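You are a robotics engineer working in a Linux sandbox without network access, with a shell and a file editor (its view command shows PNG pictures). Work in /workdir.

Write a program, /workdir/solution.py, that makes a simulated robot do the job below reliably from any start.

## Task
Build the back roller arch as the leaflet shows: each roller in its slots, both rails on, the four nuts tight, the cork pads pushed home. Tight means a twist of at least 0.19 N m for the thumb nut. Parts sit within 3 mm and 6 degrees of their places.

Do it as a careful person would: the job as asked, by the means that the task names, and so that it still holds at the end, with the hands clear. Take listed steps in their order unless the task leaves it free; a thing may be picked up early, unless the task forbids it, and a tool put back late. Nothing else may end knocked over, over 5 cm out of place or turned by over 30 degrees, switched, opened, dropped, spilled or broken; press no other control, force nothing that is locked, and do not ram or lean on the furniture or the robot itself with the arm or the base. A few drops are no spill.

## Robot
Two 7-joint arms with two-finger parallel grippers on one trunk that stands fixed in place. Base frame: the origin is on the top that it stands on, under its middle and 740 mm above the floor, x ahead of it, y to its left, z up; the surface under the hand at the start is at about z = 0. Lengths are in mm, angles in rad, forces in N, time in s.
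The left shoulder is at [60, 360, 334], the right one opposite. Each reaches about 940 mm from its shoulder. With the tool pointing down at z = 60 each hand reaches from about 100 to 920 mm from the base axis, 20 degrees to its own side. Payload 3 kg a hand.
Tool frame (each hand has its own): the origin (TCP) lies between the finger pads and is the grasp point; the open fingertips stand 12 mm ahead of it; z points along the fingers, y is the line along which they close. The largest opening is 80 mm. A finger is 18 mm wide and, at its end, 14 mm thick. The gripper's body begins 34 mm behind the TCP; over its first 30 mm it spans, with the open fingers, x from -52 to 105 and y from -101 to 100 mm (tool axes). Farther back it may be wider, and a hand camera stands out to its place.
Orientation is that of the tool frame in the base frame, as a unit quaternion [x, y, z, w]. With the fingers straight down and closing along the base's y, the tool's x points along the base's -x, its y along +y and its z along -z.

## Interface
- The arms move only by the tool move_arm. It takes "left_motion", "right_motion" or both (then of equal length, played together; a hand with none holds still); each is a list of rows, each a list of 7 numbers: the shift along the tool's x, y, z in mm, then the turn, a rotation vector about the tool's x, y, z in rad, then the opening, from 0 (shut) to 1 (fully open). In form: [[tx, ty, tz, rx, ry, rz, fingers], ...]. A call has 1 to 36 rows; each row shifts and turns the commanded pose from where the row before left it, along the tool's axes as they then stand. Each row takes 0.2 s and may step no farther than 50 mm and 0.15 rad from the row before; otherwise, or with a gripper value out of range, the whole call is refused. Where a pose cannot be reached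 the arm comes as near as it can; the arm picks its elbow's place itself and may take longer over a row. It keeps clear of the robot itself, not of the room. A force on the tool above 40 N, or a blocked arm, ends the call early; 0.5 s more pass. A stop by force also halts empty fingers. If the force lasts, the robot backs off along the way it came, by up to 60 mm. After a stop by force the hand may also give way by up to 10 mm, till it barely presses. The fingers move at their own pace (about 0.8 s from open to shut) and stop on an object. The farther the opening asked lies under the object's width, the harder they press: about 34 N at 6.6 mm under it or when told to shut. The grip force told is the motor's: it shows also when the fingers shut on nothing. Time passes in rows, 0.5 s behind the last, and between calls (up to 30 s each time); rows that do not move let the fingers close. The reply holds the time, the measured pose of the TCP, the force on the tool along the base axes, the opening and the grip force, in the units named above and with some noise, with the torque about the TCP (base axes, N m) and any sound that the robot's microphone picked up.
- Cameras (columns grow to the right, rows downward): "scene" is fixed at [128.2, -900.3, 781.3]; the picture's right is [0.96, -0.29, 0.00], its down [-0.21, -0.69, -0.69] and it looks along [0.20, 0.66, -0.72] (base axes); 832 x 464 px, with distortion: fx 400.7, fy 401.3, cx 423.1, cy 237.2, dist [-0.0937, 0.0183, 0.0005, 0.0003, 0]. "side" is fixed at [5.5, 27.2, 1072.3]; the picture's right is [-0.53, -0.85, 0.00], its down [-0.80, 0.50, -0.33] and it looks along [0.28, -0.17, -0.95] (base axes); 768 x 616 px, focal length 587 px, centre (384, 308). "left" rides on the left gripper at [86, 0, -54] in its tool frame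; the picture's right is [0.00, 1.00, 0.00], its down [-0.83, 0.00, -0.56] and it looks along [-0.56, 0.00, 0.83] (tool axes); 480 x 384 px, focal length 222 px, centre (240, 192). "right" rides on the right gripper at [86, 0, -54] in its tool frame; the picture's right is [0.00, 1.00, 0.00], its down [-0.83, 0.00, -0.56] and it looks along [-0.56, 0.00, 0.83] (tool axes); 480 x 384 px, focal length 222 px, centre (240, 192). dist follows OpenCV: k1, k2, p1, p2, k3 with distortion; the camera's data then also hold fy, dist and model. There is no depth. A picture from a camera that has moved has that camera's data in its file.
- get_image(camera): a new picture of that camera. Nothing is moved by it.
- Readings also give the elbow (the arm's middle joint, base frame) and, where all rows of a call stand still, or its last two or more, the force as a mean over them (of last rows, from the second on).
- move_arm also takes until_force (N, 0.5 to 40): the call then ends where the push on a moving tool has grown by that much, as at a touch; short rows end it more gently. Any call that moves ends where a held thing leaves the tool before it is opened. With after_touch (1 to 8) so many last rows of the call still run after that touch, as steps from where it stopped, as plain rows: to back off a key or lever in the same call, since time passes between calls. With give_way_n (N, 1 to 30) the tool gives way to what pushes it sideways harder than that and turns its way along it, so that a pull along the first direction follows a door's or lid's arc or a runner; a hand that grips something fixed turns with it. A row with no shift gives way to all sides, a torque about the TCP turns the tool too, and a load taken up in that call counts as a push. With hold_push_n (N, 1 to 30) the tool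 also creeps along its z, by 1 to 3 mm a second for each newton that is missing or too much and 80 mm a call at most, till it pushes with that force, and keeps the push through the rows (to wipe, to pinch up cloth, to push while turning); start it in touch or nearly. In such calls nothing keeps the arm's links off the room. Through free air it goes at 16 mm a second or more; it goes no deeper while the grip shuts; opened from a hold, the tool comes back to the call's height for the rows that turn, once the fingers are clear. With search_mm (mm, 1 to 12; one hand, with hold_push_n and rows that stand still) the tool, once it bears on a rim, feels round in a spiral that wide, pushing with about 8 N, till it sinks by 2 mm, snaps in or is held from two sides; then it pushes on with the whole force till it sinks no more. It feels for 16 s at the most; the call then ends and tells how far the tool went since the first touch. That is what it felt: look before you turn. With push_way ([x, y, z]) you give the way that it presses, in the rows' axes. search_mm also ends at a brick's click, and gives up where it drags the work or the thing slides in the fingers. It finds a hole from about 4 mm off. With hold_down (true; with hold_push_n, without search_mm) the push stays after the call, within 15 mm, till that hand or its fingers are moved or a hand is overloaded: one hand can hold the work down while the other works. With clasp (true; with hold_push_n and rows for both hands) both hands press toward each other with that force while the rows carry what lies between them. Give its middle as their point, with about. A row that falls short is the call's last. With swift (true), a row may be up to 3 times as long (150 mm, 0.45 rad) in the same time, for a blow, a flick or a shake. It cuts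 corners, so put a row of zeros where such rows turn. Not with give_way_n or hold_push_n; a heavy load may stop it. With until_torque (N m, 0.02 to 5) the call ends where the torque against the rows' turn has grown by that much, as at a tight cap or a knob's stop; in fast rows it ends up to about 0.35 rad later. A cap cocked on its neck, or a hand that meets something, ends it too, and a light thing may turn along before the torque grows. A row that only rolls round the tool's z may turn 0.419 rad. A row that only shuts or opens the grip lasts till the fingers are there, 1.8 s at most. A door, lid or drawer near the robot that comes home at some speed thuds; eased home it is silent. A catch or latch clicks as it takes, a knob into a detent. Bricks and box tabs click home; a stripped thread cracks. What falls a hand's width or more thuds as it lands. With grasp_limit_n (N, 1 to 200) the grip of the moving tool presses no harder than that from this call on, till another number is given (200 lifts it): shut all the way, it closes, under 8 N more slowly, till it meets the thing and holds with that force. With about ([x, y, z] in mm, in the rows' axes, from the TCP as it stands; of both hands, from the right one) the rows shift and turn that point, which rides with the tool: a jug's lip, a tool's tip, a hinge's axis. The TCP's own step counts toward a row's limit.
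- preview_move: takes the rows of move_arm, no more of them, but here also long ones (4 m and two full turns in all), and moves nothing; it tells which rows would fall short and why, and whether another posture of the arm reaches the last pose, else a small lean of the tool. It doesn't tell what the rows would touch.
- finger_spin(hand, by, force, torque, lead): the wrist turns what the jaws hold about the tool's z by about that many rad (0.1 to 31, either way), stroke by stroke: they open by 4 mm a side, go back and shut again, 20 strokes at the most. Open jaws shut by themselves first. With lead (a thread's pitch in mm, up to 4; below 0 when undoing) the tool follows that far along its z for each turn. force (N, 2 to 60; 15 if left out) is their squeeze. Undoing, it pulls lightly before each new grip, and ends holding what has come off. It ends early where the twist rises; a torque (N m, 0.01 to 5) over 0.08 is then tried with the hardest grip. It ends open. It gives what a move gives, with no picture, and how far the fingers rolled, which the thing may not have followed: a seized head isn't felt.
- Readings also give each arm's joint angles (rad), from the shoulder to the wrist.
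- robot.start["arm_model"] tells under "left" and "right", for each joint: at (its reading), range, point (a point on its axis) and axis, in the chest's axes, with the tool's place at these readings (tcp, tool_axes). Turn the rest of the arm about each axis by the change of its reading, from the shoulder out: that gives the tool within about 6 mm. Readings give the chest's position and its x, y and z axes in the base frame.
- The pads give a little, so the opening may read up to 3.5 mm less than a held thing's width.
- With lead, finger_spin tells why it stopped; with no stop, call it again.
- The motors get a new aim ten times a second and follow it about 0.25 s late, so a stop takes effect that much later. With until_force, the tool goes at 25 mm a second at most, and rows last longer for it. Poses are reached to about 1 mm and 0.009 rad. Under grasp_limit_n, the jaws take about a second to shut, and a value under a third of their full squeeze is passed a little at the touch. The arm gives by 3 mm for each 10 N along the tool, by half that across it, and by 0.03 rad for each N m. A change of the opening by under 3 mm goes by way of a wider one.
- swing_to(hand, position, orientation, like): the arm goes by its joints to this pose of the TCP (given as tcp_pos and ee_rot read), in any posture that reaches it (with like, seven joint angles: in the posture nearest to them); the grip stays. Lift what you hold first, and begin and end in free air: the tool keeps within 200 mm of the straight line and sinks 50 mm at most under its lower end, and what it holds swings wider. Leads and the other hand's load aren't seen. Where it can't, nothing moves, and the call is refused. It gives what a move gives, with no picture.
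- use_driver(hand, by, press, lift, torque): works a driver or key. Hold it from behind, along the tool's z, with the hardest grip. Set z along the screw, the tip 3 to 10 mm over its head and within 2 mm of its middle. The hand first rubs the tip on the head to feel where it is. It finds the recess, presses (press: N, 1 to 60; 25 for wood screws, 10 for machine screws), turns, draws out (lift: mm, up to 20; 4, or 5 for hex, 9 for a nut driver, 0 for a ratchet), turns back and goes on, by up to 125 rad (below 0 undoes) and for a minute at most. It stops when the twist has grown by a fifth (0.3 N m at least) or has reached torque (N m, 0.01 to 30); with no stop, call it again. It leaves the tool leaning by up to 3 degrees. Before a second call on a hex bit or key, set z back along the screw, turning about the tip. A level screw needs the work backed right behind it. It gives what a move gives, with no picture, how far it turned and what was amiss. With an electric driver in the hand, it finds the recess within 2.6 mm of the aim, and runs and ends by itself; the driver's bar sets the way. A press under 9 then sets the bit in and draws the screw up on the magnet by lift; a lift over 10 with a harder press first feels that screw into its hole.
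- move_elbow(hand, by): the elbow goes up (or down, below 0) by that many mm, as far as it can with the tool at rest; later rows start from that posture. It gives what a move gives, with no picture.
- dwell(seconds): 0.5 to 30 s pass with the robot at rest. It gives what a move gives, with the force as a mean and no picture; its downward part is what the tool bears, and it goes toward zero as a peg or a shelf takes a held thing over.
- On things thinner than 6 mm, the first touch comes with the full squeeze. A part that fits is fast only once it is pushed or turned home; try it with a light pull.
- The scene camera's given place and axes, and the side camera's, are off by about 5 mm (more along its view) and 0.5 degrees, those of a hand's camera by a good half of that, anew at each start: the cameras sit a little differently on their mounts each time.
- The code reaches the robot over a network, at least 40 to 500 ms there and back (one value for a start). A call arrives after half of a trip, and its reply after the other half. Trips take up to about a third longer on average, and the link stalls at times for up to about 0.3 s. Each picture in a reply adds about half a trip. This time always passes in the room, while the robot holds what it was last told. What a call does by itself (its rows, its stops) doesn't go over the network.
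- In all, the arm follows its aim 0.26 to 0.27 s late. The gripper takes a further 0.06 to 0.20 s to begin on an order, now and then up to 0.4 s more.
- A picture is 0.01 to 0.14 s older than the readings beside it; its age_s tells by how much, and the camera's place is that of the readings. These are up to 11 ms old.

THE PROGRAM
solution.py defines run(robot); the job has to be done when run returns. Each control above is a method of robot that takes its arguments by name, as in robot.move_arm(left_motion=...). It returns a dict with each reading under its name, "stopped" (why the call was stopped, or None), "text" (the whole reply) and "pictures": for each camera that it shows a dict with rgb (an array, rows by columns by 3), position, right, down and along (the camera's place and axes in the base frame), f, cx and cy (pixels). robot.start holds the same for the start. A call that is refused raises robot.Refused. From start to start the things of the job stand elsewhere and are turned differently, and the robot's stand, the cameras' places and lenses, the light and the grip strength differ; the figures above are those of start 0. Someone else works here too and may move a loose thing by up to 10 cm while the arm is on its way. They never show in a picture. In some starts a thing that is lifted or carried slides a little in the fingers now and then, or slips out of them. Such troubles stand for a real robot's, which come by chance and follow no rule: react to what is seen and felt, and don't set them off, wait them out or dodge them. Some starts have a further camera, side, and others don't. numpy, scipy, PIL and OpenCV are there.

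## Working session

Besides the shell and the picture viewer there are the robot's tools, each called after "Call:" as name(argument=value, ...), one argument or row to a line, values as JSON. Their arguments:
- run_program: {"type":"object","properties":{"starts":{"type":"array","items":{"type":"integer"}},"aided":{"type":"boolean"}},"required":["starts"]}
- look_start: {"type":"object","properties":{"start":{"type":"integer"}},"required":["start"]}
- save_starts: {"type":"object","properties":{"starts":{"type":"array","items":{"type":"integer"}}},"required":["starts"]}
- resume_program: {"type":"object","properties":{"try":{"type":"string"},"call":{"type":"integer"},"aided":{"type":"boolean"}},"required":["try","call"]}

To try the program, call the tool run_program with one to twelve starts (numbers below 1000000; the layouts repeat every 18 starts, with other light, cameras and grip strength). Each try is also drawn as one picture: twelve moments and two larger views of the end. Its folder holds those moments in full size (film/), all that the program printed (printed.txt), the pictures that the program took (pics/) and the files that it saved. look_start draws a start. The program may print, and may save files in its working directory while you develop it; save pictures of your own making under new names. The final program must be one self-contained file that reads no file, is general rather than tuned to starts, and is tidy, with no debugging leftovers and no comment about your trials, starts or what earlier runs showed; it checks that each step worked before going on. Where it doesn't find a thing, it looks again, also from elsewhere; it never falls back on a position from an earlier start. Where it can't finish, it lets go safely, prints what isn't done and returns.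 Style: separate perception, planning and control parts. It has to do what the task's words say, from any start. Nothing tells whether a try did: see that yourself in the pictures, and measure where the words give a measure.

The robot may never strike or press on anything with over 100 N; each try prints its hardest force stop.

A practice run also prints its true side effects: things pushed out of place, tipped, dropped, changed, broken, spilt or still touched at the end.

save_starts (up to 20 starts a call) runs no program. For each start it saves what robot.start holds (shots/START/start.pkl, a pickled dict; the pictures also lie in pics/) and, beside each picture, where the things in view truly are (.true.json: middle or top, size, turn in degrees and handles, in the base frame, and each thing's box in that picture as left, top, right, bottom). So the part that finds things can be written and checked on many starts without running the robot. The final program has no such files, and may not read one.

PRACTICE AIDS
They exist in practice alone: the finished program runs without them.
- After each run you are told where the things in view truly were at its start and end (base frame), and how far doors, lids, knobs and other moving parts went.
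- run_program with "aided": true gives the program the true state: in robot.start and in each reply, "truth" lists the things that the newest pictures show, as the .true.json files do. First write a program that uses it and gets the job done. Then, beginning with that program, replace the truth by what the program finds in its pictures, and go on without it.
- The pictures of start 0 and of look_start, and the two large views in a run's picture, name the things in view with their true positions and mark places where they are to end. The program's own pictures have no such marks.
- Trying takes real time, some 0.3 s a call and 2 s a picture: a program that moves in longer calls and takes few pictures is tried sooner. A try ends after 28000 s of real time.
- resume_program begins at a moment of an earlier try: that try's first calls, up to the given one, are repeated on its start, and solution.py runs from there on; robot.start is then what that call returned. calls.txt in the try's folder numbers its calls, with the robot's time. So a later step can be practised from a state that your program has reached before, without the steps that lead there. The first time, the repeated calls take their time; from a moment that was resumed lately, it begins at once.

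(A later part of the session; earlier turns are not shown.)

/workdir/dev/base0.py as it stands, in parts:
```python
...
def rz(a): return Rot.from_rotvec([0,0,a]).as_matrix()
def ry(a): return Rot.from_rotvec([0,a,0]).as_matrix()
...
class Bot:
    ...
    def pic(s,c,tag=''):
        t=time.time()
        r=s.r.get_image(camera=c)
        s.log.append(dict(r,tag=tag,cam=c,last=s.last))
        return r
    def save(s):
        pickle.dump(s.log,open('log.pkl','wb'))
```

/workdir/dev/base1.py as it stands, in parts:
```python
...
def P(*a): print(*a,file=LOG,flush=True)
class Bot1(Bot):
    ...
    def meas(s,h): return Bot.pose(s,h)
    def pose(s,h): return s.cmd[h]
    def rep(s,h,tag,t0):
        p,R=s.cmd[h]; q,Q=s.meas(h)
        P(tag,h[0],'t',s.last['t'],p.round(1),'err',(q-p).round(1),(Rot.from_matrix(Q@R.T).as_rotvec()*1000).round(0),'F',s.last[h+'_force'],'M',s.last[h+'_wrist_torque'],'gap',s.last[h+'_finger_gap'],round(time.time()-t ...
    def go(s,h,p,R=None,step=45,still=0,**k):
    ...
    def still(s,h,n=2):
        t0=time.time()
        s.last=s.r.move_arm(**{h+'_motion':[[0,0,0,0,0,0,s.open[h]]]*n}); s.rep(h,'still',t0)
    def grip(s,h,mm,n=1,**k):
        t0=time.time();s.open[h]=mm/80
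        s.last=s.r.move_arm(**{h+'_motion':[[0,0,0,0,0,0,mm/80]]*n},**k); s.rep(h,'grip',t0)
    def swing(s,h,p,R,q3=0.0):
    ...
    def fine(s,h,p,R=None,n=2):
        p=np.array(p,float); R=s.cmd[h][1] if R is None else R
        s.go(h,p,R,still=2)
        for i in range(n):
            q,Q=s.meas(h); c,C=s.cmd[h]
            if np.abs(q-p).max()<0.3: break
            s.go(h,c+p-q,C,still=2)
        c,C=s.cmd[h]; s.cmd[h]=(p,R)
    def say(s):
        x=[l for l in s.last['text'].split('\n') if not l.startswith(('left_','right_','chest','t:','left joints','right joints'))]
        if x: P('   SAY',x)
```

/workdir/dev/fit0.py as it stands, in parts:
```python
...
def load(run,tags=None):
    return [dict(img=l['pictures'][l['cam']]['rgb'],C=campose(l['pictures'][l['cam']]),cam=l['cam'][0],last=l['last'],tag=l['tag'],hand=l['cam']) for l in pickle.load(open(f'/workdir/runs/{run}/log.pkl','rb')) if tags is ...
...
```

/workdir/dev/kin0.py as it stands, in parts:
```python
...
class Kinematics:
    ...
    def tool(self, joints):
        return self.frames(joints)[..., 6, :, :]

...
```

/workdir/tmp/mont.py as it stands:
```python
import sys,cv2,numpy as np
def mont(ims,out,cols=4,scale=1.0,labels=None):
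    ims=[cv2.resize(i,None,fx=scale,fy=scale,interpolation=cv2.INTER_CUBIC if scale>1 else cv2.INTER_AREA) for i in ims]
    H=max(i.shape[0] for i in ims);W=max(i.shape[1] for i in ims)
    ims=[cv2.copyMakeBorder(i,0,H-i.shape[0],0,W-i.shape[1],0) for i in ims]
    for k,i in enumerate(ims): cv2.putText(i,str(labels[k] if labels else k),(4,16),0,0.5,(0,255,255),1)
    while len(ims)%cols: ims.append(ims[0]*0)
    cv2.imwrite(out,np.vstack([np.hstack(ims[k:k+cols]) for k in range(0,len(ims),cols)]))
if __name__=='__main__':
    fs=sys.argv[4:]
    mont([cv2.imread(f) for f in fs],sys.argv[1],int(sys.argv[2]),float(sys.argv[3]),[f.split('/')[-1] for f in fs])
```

View /workdir/tmp/m.png

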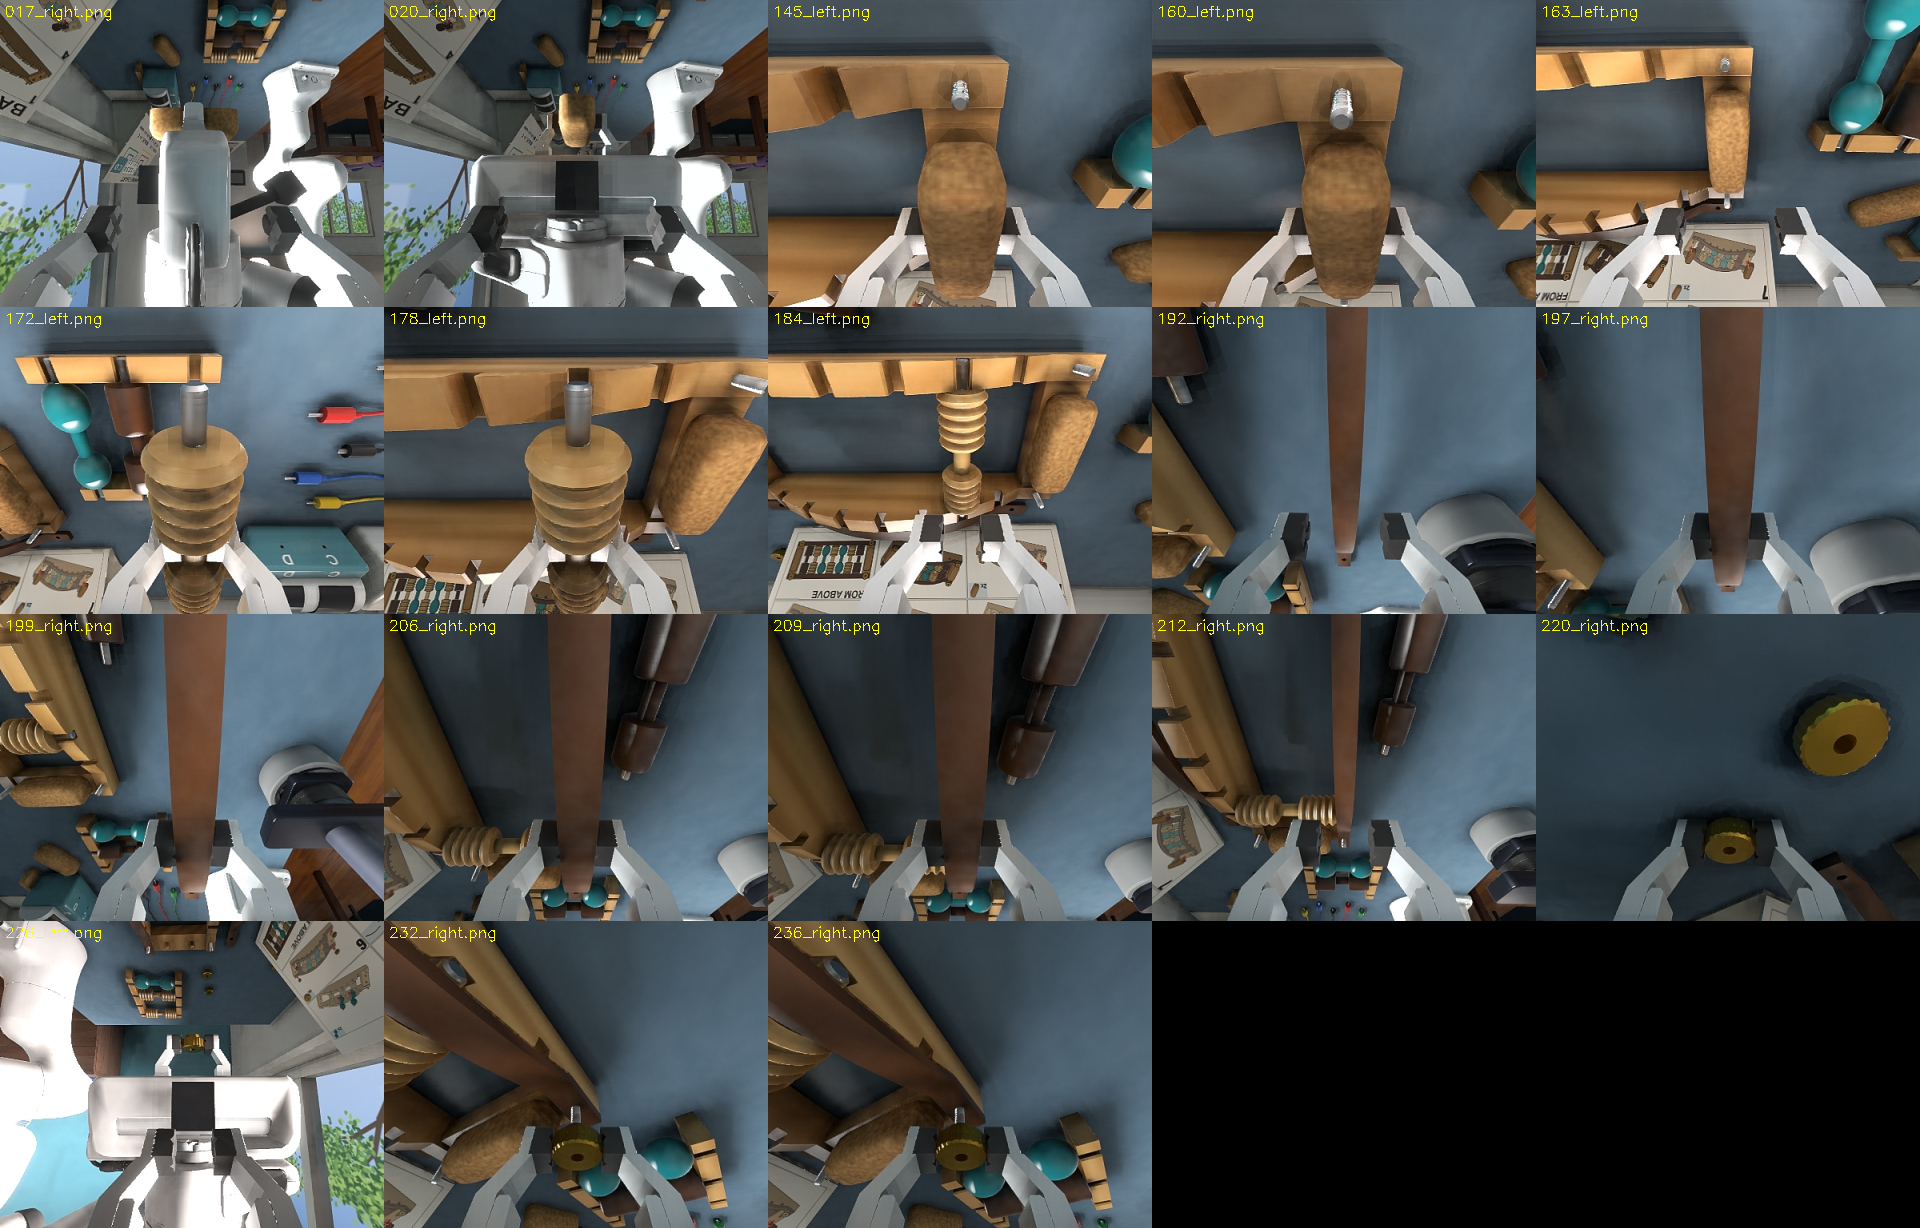

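```bash
cd /workdir; sed -i "s/'left joints','right joints'))\]/'left joints','right joints','stops so'))]/" dev/base1.py; grep -m1 -B1 -A1 STOP runs/006_start0/log.txt | cut -c1-260; python3 - <<E
import pickle,numpy as np
np.set_printoptions(precision=0,suppress=True,linewidth=200)
H=pickle.load(open('runs/006_start0/hyst.pkl','rb'))
Q=np.array([h[2]['left_joint angles'] for h in H]);Q=((Q-Q[0])*1000).round().astype(int)
for k in (0,3,4):
    print(H[k*20][0]);print(Q[k*20:k*20+20].T)
E
```

```text
go l t 6.5 [346.6 287.8  12.8] err [0.4 0.6 2. ] [-0. -2. -1.] F [-1.0, 0.3, -1.0] M [0.02, -0.03, 0.0] gap 49.7 0.6 
go l t 7.5 [346.2 287.2  10.8] err [-0.   1.4  1.4] [-0. -2. -3.] F [0.3, 0.6, 1.1] M [0.0, 0.01, -0.05] gap 49.7 0.6 STOP
   SAY ['stops so far: 1, the hardest at 40 N', 'stopped in row 3 (left hand): the force on the tool passed its limit at 40 N (the readings are from after the stop); the commanded pose is now the measured one']
0
[[ 0 -2 -2 -2  0  0  0  0  0  0  0  0  0 -2 -2 -2 -2 -2 -2 -2]
 [ 0 -1 -1 -1 -3 -3 -5 -5 -1 -1  0  0  0  2  2  4  4  4  4  4]
 [ 0  1  1  1  1  1  1  1  1  1  1  1  1  0  0  0  0  0  0  0]
 [ 0  0  0  0  2  2  5  5  0  0 -2 -2 -2 -4 -4 -5 -5 -5 -5 -4]
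 [ 0  2  2  2  2  2  2  2  2  2  0  0  0  0  0  0  0  0  0  0]
 [ 0  2  2  2  0  0  0  0  0  0  2  2  2  2  2  0  0  0  0  0]
 [ 0  0  0  0  0  0  1  1  3  3  1  1  1  0  0  0  0  0  0  0]]
5
[[ 66  66  66  66  64  64  64  64  64  64  63  64  66  66  66  66  66  66  64  66]
 [  0   2   2   2  -1   2   2   2   2   2   0   0   2   2   2   2   2   2   0   0]
 [-65 -63 -63 -63 -63 -63 -63 -63 -63 -63 -63 -63 -63 -63 -63 -63 -65 -65 -63 -63]
 [ -2  -5  -5  -5  -2  -2  -2  -2  -2  -2  -5  -4  -5  -5  -5  -5  -5  -5  -2  -2]
 [ 21  21  21  21  23  21  21  21  21  21  21  23  21  21  21  21  21  21  21  21]
 [  0   0   0   0   2  -1  -1  -1  -1  -1   2   0   2   2   2   2   0   0   0  -1]
 [-16 -14 -14 -23 -25 -25 -25 -25 -25 -25 -27 -18 -14 -14 -14 -14  -6  -7 -16 -16]]
3
[[ 66  66  61  61  61  61  59  59  64  64  64  64  64  64  64  64  68  68  68  64]
 [  0   0  -1  -1  -1  -1  -3  -3  -1  -1  -1  -1   0   0   0   0   2   2   2  -1]
 [-63 -63 -60 -60 -60 -60 -58 -58 -61 -61 -61 -61 -63 -63 -63 -63 -67 -67 -67 -63]
 [ -2  -2   2   2   2   2   9  10   5   5   5   5   2   2   0   0  -4  -4  -4   0]
 [ 21  21  37  37  37  37  40  40  25  25  25  25  23  23  23  23   7   7   7  23]
 [ -1  -1  -8  -8  -8  -8 -26 -26 -19 -19 -19 -19  -8  -8  -8  -8   0   0   0  -5]
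 [-16 -16 -30 -30 -30 -30 -34 -34 -20 -20 -20 -20 -16 -16 -16 -16  -2  -2  -2 -16]]
```

```bash
cd /workdir; cat dev/base0.py dev/kin0.py dev/base1.py - > solution.py <<'E'

def run(robot):
    b=Bot1(robot); b.open={'left':0.25,'right':0}
    FT=pose((348.08,-169.76,0),rz(np.radians(-88.30)))
    def F(x,y,z): return FT[:3,:3]@[x,y,z]+FT[:3,3]
    b.go('right',F(-166,-66,150)); b.swing('right',[380,-560,250],tool(30,0))
    R=ry(np.radians(-12))@tool(-89.96,0)
    b.swing('left',[420,-179.7,200],R); b.grip('left',30); b.go('left',[465-8.5,-179.7,89]); b.pic('left','rail')
    b.fine('left',[464.95,-179.7,48.5]); b.pic('left','rail');b.grip('left',0); b.pic('left','held'); b.go('left',[455,-179.7,150]); b.pic('left','held')
    R=ry(np.radians(-12))@tool(-88.3,0)
    b.go('left',F(0,66,150),R); b.fine('left',F(0,66,106)); b.pic('left','railhover')
    b.still('left',30);b.pic('left','railhover')
    b.go('left',F(0,66,170)); b.swing('left',[350,200,250],tool(-60,0))
    P('=====nut')
    b.swing('right',F(166,66,130),tool(0,0)); b.swing('right',F(166,66,68),tool(0,0)); b.pic('right','nuthover')
    b.go('right',F(166,66,45),step=1,until_force=4); b.still('right'); b.pic('right','nuton')
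    b.go('right',b.cmd['right'][0],still=5,hold_push_n=5)
    for i in range(5):
        t0=time.time()
        b.last=robot.finger_spin(hand='right',by=6.28,force=20,torque=0.25,lead=2.0); b.rep('right','spin',t0); r=b.pic('right','spin'); P([(t['centre'],t['yaw'],t['tilt']) for t in r['truth'] if t['name']=='thumb nut' and t['centre'][2]>20],b.last['right_joint angles'])
    b.save()
E
```

```text
(no output)
```

Call:
resume_program(
  try="006_start0",
  call=205,
  aided=true,
)

```text
start 0: the program ran to its end; ended at 415 s after 40 calls; force stops 2, the hardest at 40 N; side effects: ra frame is still touched; ra rail1 is still touched; picture: runs/007_start0/film.png
truly, at the start (base frame, mm): arch frame middle [348.0, -170.0, 37.0], turned -88.0 degrees; smooth roller middle [275.0, 159.0, 24.0], turned -90.0 degrees; ridged roller middle [275.0, 215.0, 24.0], turned -90.0 degrees; ball roller middle [275.0, -463.0, 24.0], turned -94.0 degrees; ridged roller middle [272.0, -518.0, 24.0], turned -94.0 degrees; ball roller middle [275.0, 103.0, 24.0], turned -90.0 degrees; ridged roller middle [265.0, -630.0, 24.0], turned -94.0 degrees; smooth roller middle [228.0, -224.0, 18.0], turned 175.0 degrees; curved rail middle [134.0, -98.0, 26.0], turned -91.0 degrees; cork pad middle [347.0, 288.0, 14.0], turned 86.0 degrees; curved rail middle [465.0, -180.0, 26.0], turned -90.0 degrees; cork pad middle [449.0, 217.0, 14.0], turned 26.0 degrees; thumb nut middle [421.0, -448.0, 8.0], turned 95.0 degrees; thumb nut middle [433.0, -521.0, 8.0], turned 73.0 degrees; thumb nut middle [598.0, -417.0, 8.0], turned -152.0 degrees; thumb nut middle [487.0, -432.0, 8.0], turned -139.0 degrees
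truly, at the end (base frame, mm): arch frame middle [346.0, -170.0, 37.0], turned -89.0 degrees; smooth roller middle [275.0, 159.0, 24.0], turned -90.0 degrees; ridged roller middle [343.0, -90.0, 54.0], turned -89.0 degrees; ball roller middle [275.0, -463.0, 24.0], turned -94.0 degrees; ridged roller middle [272.0, -518.0, 24.0], turned -94.0 degrees; ball roller middle [275.0, 103.0, 24.0], turned -90.0 degrees; ridged roller middle [265.0, -630.0, 24.0], turned -94.0 degrees; smooth roller middle [228.0, -224.0, 18.0], turned 175.0 degrees; curved rail middle [280.0, -170.0, 56.0], turned -89.0 degrees; cork pad middle [342.0, -3.0, 40.0], turned 91.0 degrees; curved rail middle [347.0, 199.0, 225.0], turned -60.0 degrees; cork pad middle [449.0, 217.0, 14.0], turned 26.0 degrees; thumb nut middle [421.0, -448.0, 8.0], turned 95.0 degrees; thumb nut middle [433.0, -521.0, 8.0], turned 73.0 degrees; thumb nut middle [598.0, -417.0, 8.0], turned -152.0 degrees; thumb nut middle [415.0, -334.0, 45.0], turned 175.0 degrees
```

```bash
cd /workdir; R=$(ls -d runs/* | tail -1); echo $R; (grep ' l t' $R/log.txt | sed 's/.*gap/gap/' | tr '\n' ' '; sed -n '/=====nut/,$p' $R/log.txt) | sed 's/  */ /g; s/the force on the tool changed.*//' | grep -v -e want | cut -c1-330 ; python3 tmp/mont.py tmp/m.png 5 0.8 $(ls $R/pics/*.png | grep -v 000_ | tail -12 | head -10)
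```

```text
runs/007_start0
gap 20.0 1.3 gap 29.7 0.4 gap 29.7 0.6 gap 29.6 0.6 STOP gap 28.5 0.9 gap 28.5 1.1 gap 17.5 0.8 gap 17.5 1.1 gap 17.5 0.6 gap 17.5 0.7 gap 17.5 0.7 gap 17.5 0.6 gap 17.5 3.3 gap 17.5 0.7 gap 17.5 1.7 =====nut
swing r t 263.5 [ 419. -333.7 130. ] err [ 0. 0. -0.2] [0. 0. 2.] F [-1.4, -0.2, 0.0] M [-0.03, -0.01, -0.03] gap 25.3 1.7 
swing r t 264.7 [ 419. -333.7 68. ] err [ 0.2 -0.2 0.2] [0. 0. 2.] F [0.5, 0.2, -0.9] M [-0.02, -0.02, 0.03] gap 25.3 1.1 
go r t 267.4 [ 419. -333.7 45. ] err [ 0.1 0.3 15.4] [0. 0. 2.] F [-0.5, -0.2, 0.0] M [0.02, 0.02, 0.05] gap 25.2 1.6 STOP
 SAY ["stopped in row 10 (right hand): 
still r t 268.4 [ 419.1 -333.4 60.4] err [-0.7 0.2 -0.2] [0. 0. 0.] F [-0.8, -0.6, -0.4] M [0.01, -0.01, 0.04] gap 25.2 0.6 
go r t 270.3 [ 419.1 -333.4 60.4] err [-1. -0.2 -5.1] [0. 0. 0.] F [-2.2, -0.1, 5.7] M [0.04, 0.05, 0.03] gap 25.2 2.4 
spin r t 298.4 [ 419.1 -333.4 60.4] err [-2.8 -0.2 -6.3] [2. 2. 2.] F [1.0, 0.4, 0.0] M [0.0, 0.03, -0.01] gap 40.1 18.9 
 SAY ['fingers rolled: 6.283', 'strokes: 4']
[([416.0, -334.0, 49.0], 176.0, 0)] [0.122, 0.176, -0.033, 2.833, 0.061, 0.136, 0.024]
spin r t 327.3 [ 419.1 -333.4 60.4] err [-2.5 -0.3 -8.2] [ 4. -2. 0.] F [-0.3, -0.3, 0.6] M [0.02, 0.0, 0.01] gap 40.3 18.6 
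 SAY ['fingers rolled: 6.283', 'strokes: 4']
[([416.0, -334.0, 48.0], 176.0, 0)] [0.086, 0.185, -0.005, 2.831, 0.037, 0.124, 0.042]
spin r t 356.5 [ 419.1 -333.4 60.4] err [-3.1 -0.2 -9.7] [10. -4. -2.] F [0.4, 1.0, 0.4] M [0.0, -0.01, 0.04] gap 39.4 18.8 
 SAY ['fingers rolled: 6.283', 'strokes: 4']
[([416.0, -334.0, 47.0], 176.0, 0)] [0.056, 0.19, 0.023, 2.834, 0.045, 0.112, 0.033]
spin r t 386.3 [ 419.1 -333.4 60.4] err [ -3.9 -0.7 -10.4] [14. -8. -2.] F [-0.6, -0.6, 0.2] M [0.0, -0.03, 0.03] gap 40.4 20.6 
 SAY ['fingers rolled: 6.283', 'strokes: 4']
[([415.0, -334.0, 46.0], 176.0, 0)] [0.197, 0.195, -0.07, 2.833, 0.248, 0.108, -0.117]
spin r t 414.9 [ 419.1 -333.4 60.4] err [ -3.9 -1. -10.6] [ 20. -12. -2.] F [0.5, -0.3, 0.5] M [0.0, -0.01, 0.01] gap 40.3 20.4 
 SAY ['fingers rolled: 6.283', 'strokes: 4']
[([415.0, -334.0, 45.0], 175.0, 0)] [0.119, 0.194, -0.007, 2.836, 0.197, 0.098, -0.087]
```

View /workdir/tmp/m.png

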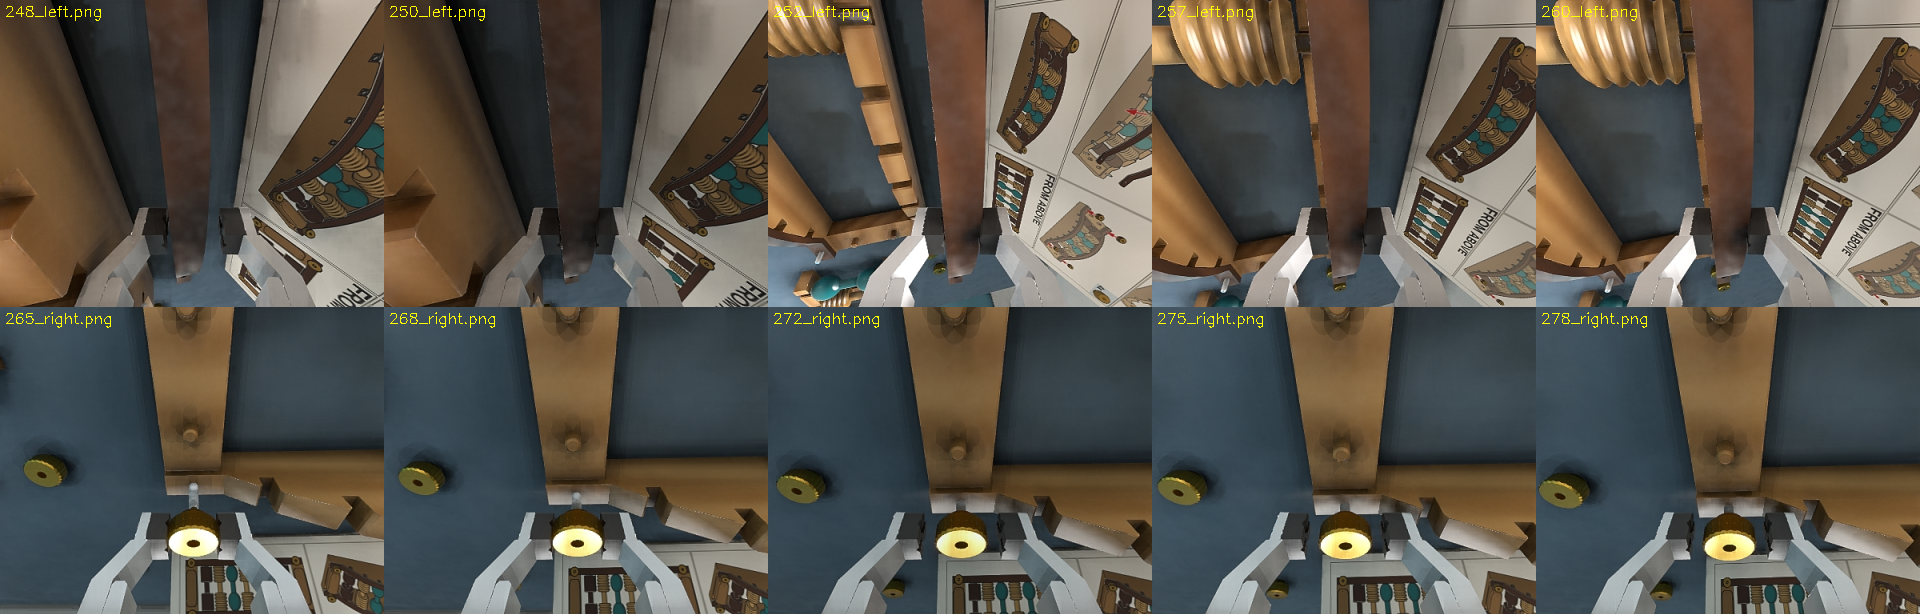

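```bash
cd /workdir; sed -n '222,230p' runs/007_start0/calls.txt | tr '\n' ';'; cat dev/base0.py dev/kin0.py dev/base1.py - > solution.py <<'E'

def run(robot):
    b=Bot1(robot); b.open={'left':0,'right':0}
    FT=pose((348.08,-169.76,0),rz(np.radians(-88.30)))
    def F(x,y,z): return FT[:3,:3]@[x,y,z]+FT[:3,3]
    def tr(h,tag,names):
        r=b.pic(h,tag); P('TRUE',[(t['name'][-4:],t['centre'],t['yaw'],t['tilt']) for t in r['truth'] if t['name'] in names and t['centre'][2]>30])
    b.go('left',F(0,66,72),step=1.5,until_force=6); b.go('left',b.cmd['left'][0],still=10,hold_push_n=4,push_way=list(b.cmd['left'][1].T@[0,0,-1.])); b.grip('left',26); b.go('left',F(0,66,150)); tr('left','railon',['curved rail','arch frame'])
    b.swing('left',[380,200,300],tool(0,0))
    b.swing('right',F(166,66,130),tool(0,0)); b.swing('right',F(166,66,130),tool(150,0)); b.swing('right',F(166,66,68),tool(150,0))
    b.go('right',F(166,66,45),step=1,until_force=4)
    b.go('right',b.cmd['right'][0],still=5,hold_push_n=5); b.cmd['right']=b.meas('right')
    r=robot.preview_move(right_motion=[[0,0,0,0,0,0.4,0]]*14); P(r)
    for i in range(11):
        t0=time.time()
        b.last=robot.move_arm(right_motion=[[0,0,0.06,0,0,0.4,0]]*10,until_torque=0.15); b.rep('right','turn',t0); P(b.last['right_joint angles'])
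        if b.last['stopped']:
            b.still('right',3); tr('right','spin',['thumb nut'])
            for k in range(6):
                b.last=robot.move_arm(right_motion=[[0,0,0,0,0,0.04,0]]*3+[[0]*7]*2); b.rep('right','tight',t0)
                if abs(b.last['right_wrist_torque'][2])>0.33: break
            break
        b.last=robot.move_arm(right_motion=[[0,0,0,0,0,0,0.42]]+[[0,0,0,0,0,-0.4,0.42]]*10+[[0]*6+[0.42]]+[[0]*7]); b.rep('right','back',t0)
    b.grip('right',40); b.cmd['right']=b.meas('right'); b.go('right',F(166,66,150)); tr('right','spin',['thumb nut','arch frame'])
    b.swing('right',F(0,-66,150),tool(91.7,0)); b.grip('right',26); b.swing('right',F(0,-66,84.5),tool(91.7,0)); b.grip('right',0); b.pic('right','held'); b.go('right',F(0,-66,130),step=5); tr('right','held',['curved rail'])
    b.swing('right',F(0,-66,230),tool(45,0)); b.still('right',30); b.swing('right',F(0,-66,130),tool(91.7,0)); tr('right','held',['curved rail'])
    b.swing('right',[380,-450,300],tool(91.7,0))
    b.swing('left',F(0,-66,150),tool(-88.3,0)); b.go('left',F(20,-66,100)); b.go('left',F(20,-66,68)); b.grip('left',0)
    for k in range(3): b.go('left',F(20,-76-10*k,68),step=4)
    b.grip('left',30); b.go('left',F(20,-96,150)); tr('left','slid',['arch frame'])
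    b.save()
E
```

```text
222 249.7 s move_arm;223 250.8 s move_arm;224 250.9 s get_image;225 257.5 s move_arm;226 257.6 s get_image;227 258.6 s move_arm;228 261.0 s swing_to;229 263.5 s swing_to;230 264.7 s swing_to;
```

```bash
cd /workdir && ls -la . dev tmp src runs && cat dev/base0.py dev/kin0.py dev/base1.py
```

```text
.:
total 48
drwxr-xr-x  9 agent agent  4096 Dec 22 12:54 .
drwxr-xr-x 22 root  root   4096 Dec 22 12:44 ..
drwxr-xr-x  2 agent agent  4096 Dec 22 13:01 dev
drwxr-xr-x  2 agent agent  4096 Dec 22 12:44 pics
drwxr-xr-x  8 agent agent  4096 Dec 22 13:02 runs
drwxr-xr-x 20 agent agent  4096 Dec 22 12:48 shots
-rw-r--r--  1 agent agent 11873 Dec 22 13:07 solution.py
drwxr-xr-x  2 agent agent  4096 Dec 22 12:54 src
drwxr-xr-x  3 agent agent  4096 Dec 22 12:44 start0
drwxr-xr-x  2 agent agent  4096 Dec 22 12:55 tmp

dev:
total 56
drwxr-xr-x 2 agent agent 4096 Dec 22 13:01 .
drwxr-xr-x 9 agent agent 4096 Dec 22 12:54 ..
-rw-r--r-- 1 agent agent 2134 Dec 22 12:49 base0.py
-rw-r--r-- 1 agent agent 3125 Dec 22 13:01 base1.py
-rw-r--r-- 1 agent agent 7807 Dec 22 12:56 fit0.py
-rw-r--r-- 1 agent agent 1671 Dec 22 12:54 fitframe.py
-rw-r--r-- 1 agent agent 4152 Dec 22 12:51 kin0.py
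-rw-r--r-- 1 agent agent 1177 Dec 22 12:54 t1.py
-rw-r--r-- 1 agent agent 2665 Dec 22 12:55 t2.py
-rw-r--r-- 1 agent agent 1725 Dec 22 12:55 t3.py
-rw-r--r-- 1 agent agent 1516 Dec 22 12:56 t4.py
-rw-r--r-- 1 agent agent  830 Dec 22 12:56 t5.py

runs:
total 32
drwxr-xr-x 8 agent agent 4096 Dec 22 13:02 .
drwxr-xr-x 9 agent agent 4096 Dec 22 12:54 ..
drwxr-xr-x 4 agent agent 4096 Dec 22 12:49 002_start0
drwxr-xr-x 4 agent agent 4096 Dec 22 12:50 003_start0
drwxr-xr-x 4 agent agent 4096 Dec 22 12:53 004_start0
drwxr-xr-x 4 agent agent 4096 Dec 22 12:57 005_start0
drwxr-xr-x 4 agent agent 4096 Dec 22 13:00 006_start0
drwxr-xr-x 4 agent agent 4096 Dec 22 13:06 007_start0

src:
total 8
drwxr-xr-x 2 agent agent 4096 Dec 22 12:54 .
drwxr-xr-x 9 agent agent 4096 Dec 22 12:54 ..

tmp:
total 17316
drwxr-xr-x 2 agent agent    4096 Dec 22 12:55 .
drwxr-xr-x 9 agent agent    4096 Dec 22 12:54 ..
-rw-r--r-- 1 agent agent     753 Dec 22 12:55 a.txt
-rw-r--r-- 1 agent agent     754 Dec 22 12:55 b.txt
-rw-r--r-- 1 agent agent  109188 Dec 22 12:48 lay.png
-rw-r--r-- 1 agent agent    1625 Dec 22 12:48 lay.py
-rw-r--r-- 1 agent agent 1772860 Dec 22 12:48 leaf.png
-rw-r--r-- 1 agent agent 1591791 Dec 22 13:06 m.png
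-rw-r--r-- 1 agent agent 1376881 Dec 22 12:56 m1.png
-rw-r--r-- 1 agent agent 1739329 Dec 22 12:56 m2.png
-rw-r--r-- 1 agent agent 2393948 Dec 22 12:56 m3.png
-rw-r--r-- 1 agent agent     743 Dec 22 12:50 mont.py
-rw-r--r-- 1 agent agent    2349 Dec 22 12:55 p_cam.pkl
-rw-r--r-- 1 agent agent    2349 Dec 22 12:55 p_fk.pkl
-rw-r--r-- 1 agent agent    2349 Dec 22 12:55 p_tcp.pkl
-rw-r--r-- 1 agent agent    2349 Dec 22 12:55 p_tcpq.pkl
-rw-r--r-- 1 agent agent    1081 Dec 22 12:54 pf.pkl
-rw-r--r-- 1 agent agent    2442 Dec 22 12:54 pf2.pkl
-rw-r--r-- 1 agent agent 2893624 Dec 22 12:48 side0.png
-rw-r--r-- 1 agent agent 2891847 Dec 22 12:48 side1.png
-rw-r--r-- 1 agent agent 2885174 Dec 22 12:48 side2.png
-rw-r--r-- 1 agent agent    7344 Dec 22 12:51 t.py
import numpy as np, time, pickle
from scipy.spatial.transform import Rotation as Rot

DOWN = np.diag([-1.0, 1.0, -1.0])
def rz(a): return Rot.from_rotvec([0,0,a]).as_matrix()
def ry(a): return Rot.from_rotvec([0,a,0]).as_matrix()
def rx(a): return Rot.from_rotvec([a,0,0]).as_matrix()
def tool(yaw=0.0, pitch=0.0): return rz(np.radians(yaw)) @ ry(np.radians(pitch)) @ DOWN

class Bot:
    def __init__(s, robot):
        s.r=robot; s.last=robot.start; s.open={'left':1.0,'right':1.0}; s.log=[]
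    def pose(s,h):
        return np.array(s.last[h+'_tcp_pos'],float), Rot.from_quat(s.last[h+'_ee_rot']).as_matrix()
    def rows(s,h,p,R,step=45,rstep=0.14,op=None):
        p0,R0=s.pose(h)
        rv=Rot.from_matrix(R0.T@R).as_rotvec()
        n=int(max(1,np.ceil(np.linalg.norm(p-p0)/step),np.ceil(np.linalg.norm(rv)/rstep)))
        out=[]
        for i in range(n):
            Ri=R0@Rot.from_rotvec(rv*i/n).as_matrix()
            out.append([*map(float,Ri.T@(p-p0)/n),*map(float,rv/n),s.open[h]])
        return out
    def go(s,h,p,R=None,step=45,**k):
        p=np.array(p,float)
        if R is None: R=s.pose(h)[1]
        rows=s.rows(h,p,R,step)
        for i in range(0,len(rows),36):
            t=time.time()
            s.last=s.r.move_arm(**{h+'_motion':rows[i:i+36]},**k)
            if s.last['stopped']: print('STOP',s.last['stopped']); break
        q,Q=s.pose(h)
        print(h,'t',s.last['t'],'to',p.round(1),'err',(q-p).round(1),Rot.from_matrix(R.T@Q).as_rotvec().round(4),'F',s.last[h+'_force'],'q',s.last[h+'_joint angles'],list(s.last.get('pictures',{})),round(time.time()-t,2))
        return s.last
    def grip(s,h,mm,n=1,**k):
        s.open[h]=mm/80
        s.last=s.r.move_arm(**{h+'_motion':[[0,0,0,0,0,0,mm/80]]*n},**k)
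        print(h,'grip',mm,'gap',s.last[h+'_finger_gap'],s.last[h+'_gripper_force'],'F',s.last[h+'_force'],'t',s.last['t'],s.last['stopped'])
        return s.last
    def pic(s,c,tag=''):
        t=time.time()
        r=s.r.get_image(camera=c)
        s.log.append(dict(r,tag=tag,cam=c,last=s.last))
        return r
    def save(s):
        pickle.dump(s.log,open('log.pkl','wb'))

def unit(v):
    v = np.asarray(v, float)
    return v / np.maximum(np.linalg.norm(v, axis=-1, keepdims=True), 1e-12)

def dot(a, b):
    return np.sum(a * b, axis=-1)

def pose(position=(0, 0, 0), rotation=None):
    out = np.eye(4)
    out[:3, 3] = position
    if rotation is not None:
        out[:3, :3] = rotation
    return out

class Kinematics:
    """Forward and inverse kinematics of one arm, in the angles that the robot reads."""
    UPPER, OFFSET, FORE, WRIST, HAND = 316.0, 82.5, 384.0, 88.0, 207.0
    ZERO = np.array([0, 0, 0, 0, 0, np.pi, np.pi])

    def __init__(self, model, chest):
        self.shoulder = np.array(chest, float) + model['point'][0]
        self.low, self.high = np.array(model['range'], float).T
        mirror = np.sign(model['axis'][0][2])
        self.sign = np.array([mirror, 1, mirror, -1, mirror, -1, mirror])
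        half = np.pi / 2
        self.links = [(0, 0, 0), (0, 0, -half), (0, self.UPPER, half), (self.OFFSET, 0, half),
                      (-self.OFFSET, self.FORE, -half), (0, 0, half), (self.WRIST, self.HAND, half)]

    def frames(self, joints):
        """Poses of the seven links, (..., 7, 4, 4); the last one is the tool's."""
        angles = np.asarray(joints, float) * self.sign + self.ZERO
        out = np.empty(angles.shape + (4, 4))
        frame = pose(self.shoulder)
        for i, (a, d, twist) in enumerate(self.links):
            c, s, ct, st = np.cos(angles[..., i]), np.sin(angles[..., i]), np.cos(twist), np.sin(twist)
            step = np.zeros(c.shape + (4, 4))
            step[..., 0, 0], step[..., 0, 1] = c, -s
            step[..., 1, 0], step[..., 1, 1] = s * ct, c * ct
            step[..., 2, 0], step[..., 2, 1] = s * st, c * st
            step[..., :, 2], step[..., :, 3] = (0, -st, ct, 0), (a, -st * d, ct * d, 1)
            frame = frame @ step
            out[..., i, :, :] = frame
        return out

    def tool(self, joints):
        return self.frames(joints)[..., 6, :, :]

    def postures(self, tool, step=0.03):
        """All postures that put the tool at this pose, sampled along the last joint."""
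        last = np.arange(self.low[6], self.high[6], step) * self.sign[6] + self.ZERO[6]
        x7, y7, z7 = tool[:3, :3].T
        last = np.tile(last, 2)
        branch = np.repeat([1, -1], len(last) // 2)
        x6 = np.cos(last)[:, None] * x7 - np.sin(last)[:, None] * y7
        y6 = -z7
        z6 = np.cross(x6, y6)
        wrist = tool[:3, 3] - self.HAND * z7 - self.WRIST * x6 - self.shoulder
        span = np.linalg.norm(wrist, axis=1)
        out = wrist / span[:, None]
        upper, fore = np.hypot(self.UPPER, self.OFFSET), np.hypot(self.FORE, self.OFFSET)
        upper_skew, fore_skew = np.arctan2(self.OFFSET, self.UPPER), np.arctan2(self.OFFSET, self.FORE)
        with np.errstate(invalid='ignore'):
            at_elbow = np.arccos((upper ** 2 + fore ** 2 - span ** 2) / (2 * upper * fore))
            at_wrist = np.arccos((fore ** 2 + span ** 2 - upper ** 2) / (2 * fore * span)) + fore_skew
            a, b = dot(out, x6), dot(out, y6)
            q6 = np.arctan2(a, b) + branch * np.arccos(np.cos(at_wrist) / np.hypot(a, b))
        q4 = at_elbow - np.pi - upper_skew - fore_skew
        z5 = np.sin(q6)[:, None] * x6 + np.cos(q6)[:, None] * y6
        x5 = np.cos(q6)[:, None] * x6 - np.sin(q6)[:, None] * y6
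        x4 = -unit(out - dot(out, z5)[:, None] * z5)
        z4 = np.cross(x4, z5)
        q5 = np.arctan2(-dot(x5, z4), dot(x5, x4))
        z3 = np.sin(q4)[:, None] * x4 + np.cos(q4)[:, None] * z5
        x3 = np.cos(q4)[:, None] * x4 - np.sin(q4)[:, None] * z5
        found = []
        for lean in (1, -1):
            q1 = np.arctan2(lean * z3[:, 1], lean * z3[:, 0])
            q2 = lean * np.arccos(np.clip(z3[:, 2], -1, 1))
            z2 = np.stack([-np.sin(q1), np.cos(q1), 0 * q1], axis=1)
            q3 = np.arctan2(dot(x3, z2), dot(x3, np.cross(z2, z3)))
            found.append(np.stack([q1, q2, q3, q4, q5, q6 % (2 * np.pi), last], axis=1))
        joints = (np.vstack(found) - self.ZERO) * self.sign
        return joints[np.all((joints >= self.low) & (joints <= self.high), axis=1)]
np.set_printoptions(precision=3,suppress=True,linewidth=170)
LOG=open('log.txt','w')
def P(*a): print(*a,file=LOG,flush=True)
class Bot1(Bot):
    def __init__(s,robot):
        Bot.__init__(s,robot)
        s.K={h:Kinematics(robot.start['arm_model'][h],[0,0,334]) for h in('left','right')}
        s.cmd={h:s.meas(h) for h in s.K}
    def meas(s,h): return Bot.pose(s,h)
    def pose(s,h): return s.cmd[h]
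    def rep(s,h,tag,t0):
        p,R=s.cmd[h]; q,Q=s.meas(h)
        P(tag,h[0],'t',s.last['t'],p.round(1),'err',(q-p).round(1),(Rot.from_matrix(Q@R.T).as_rotvec()*1000).round(0),'F',s.last[h+'_force'],'M',s.last[h+'_wrist_torque'],'gap',s.last[h+'_finger_gap'],round(time.time()-t0,1),'STOP' if s.last['stopped'] else ''); s.say()
    def go(s,h,p,R=None,step=45,still=0,**k):
        t0=time.time()
        p=np.array(p,float)
        if R is None: R=s.pose(h)[1]
        rows=s.rows(h,p,R,step)+[[0,0,0,0,0,0,s.open[h]]]*still
        for i in range(0,len(rows),36):
            s.last=s.r.move_arm(**{h+'_motion':rows[i:i+36]},**k)
            if s.last['stopped']: break
        s.cmd[h]=(p,R)
        s.rep(h,'go',t0)
        if s.last['stopped']: s.cmd[h]=s.meas(h)
    def still(s,h,n=2):
        t0=time.time()
        s.last=s.r.move_arm(**{h+'_motion':[[0,0,0,0,0,0,s.open[h]]]*n}); s.rep(h,'still',t0)
    def grip(s,h,mm,n=1,**k):
        t0=time.time();s.open[h]=mm/80
        s.last=s.r.move_arm(**{h+'_motion':[[0,0,0,0,0,0,mm/80]]*n},**k); s.rep(h,'grip',t0)
    def swing(s,h,p,R,q3=0.0):
        t0=time.time()
        K=s.K[h];p=np.array(p,float);Q=K.postures(pose(p,R),0.01)
        if len(Q)==0: P('no posture',p); return False
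        m=np.minimum(Q-K.low,K.high-Q)
        c=(Q[:,2]-q3)**2+0.1*Q[:,0]**2+10*(np.abs(Q[:,4])>2)+(np.maximum(0,0.1-m)**2).sum(1)*100
        q=Q[np.argmin(c)];q0=np.array(s.last[h+'_joint angles'])
        try: s.last=s.r.swing_to(hand=h,position=p.tolist(),orientation=Rot.from_matrix(R).as_quat().tolist(),like=q.tolist())
        except s.r.Refused as e: P('REFUSED',p,q,e); s.save(); raise
        s.cmd[h]=(p,R); s.rep(h,'swing',t0); P('    want',q,'dq',np.array(s.last[h+'_joint angles'])-q,'travel',np.abs(q-q0).max().round(2))
        return True
    def look(s,h,target,dist,yaw,off,tag=''):
        """camera aimed at target; off = angle of the view from straight down"""
        R=tool(yaw,34.2-off+10); a=R@np.array([-0.41,0,0.912])
        p=np.array(target)-a*dist-R@np.array([86,0,-53.7])
        if s.swing(h,p,R): s.still(h,1); s.pic(h,tag)
    def exact(s,h):
        """pose from a picture's camera axes and the TCP reading"""
        return s.meas(h)
    def fine(s,h,p,R=None,n=2):
        p=np.array(p,float); R=s.cmd[h][1] if R is None else R
        s.go(h,p,R,still=2)
        for i in range(n):
            q,Q=s.meas(h); c,C=s.cmd[h]
            if np.abs(q-p).max()<0.3: break
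            s.go(h,c+p-q,C,still=2)
        c,C=s.cmd[h]; s.cmd[h]=(p,R)
    def say(s):
        x=[l for l in s.last['text'].split('\n') if not l.startswith(('left_','right_','chest','t:','left joints','right joints','stops so'))]
        if x: P('   SAY',x)
```

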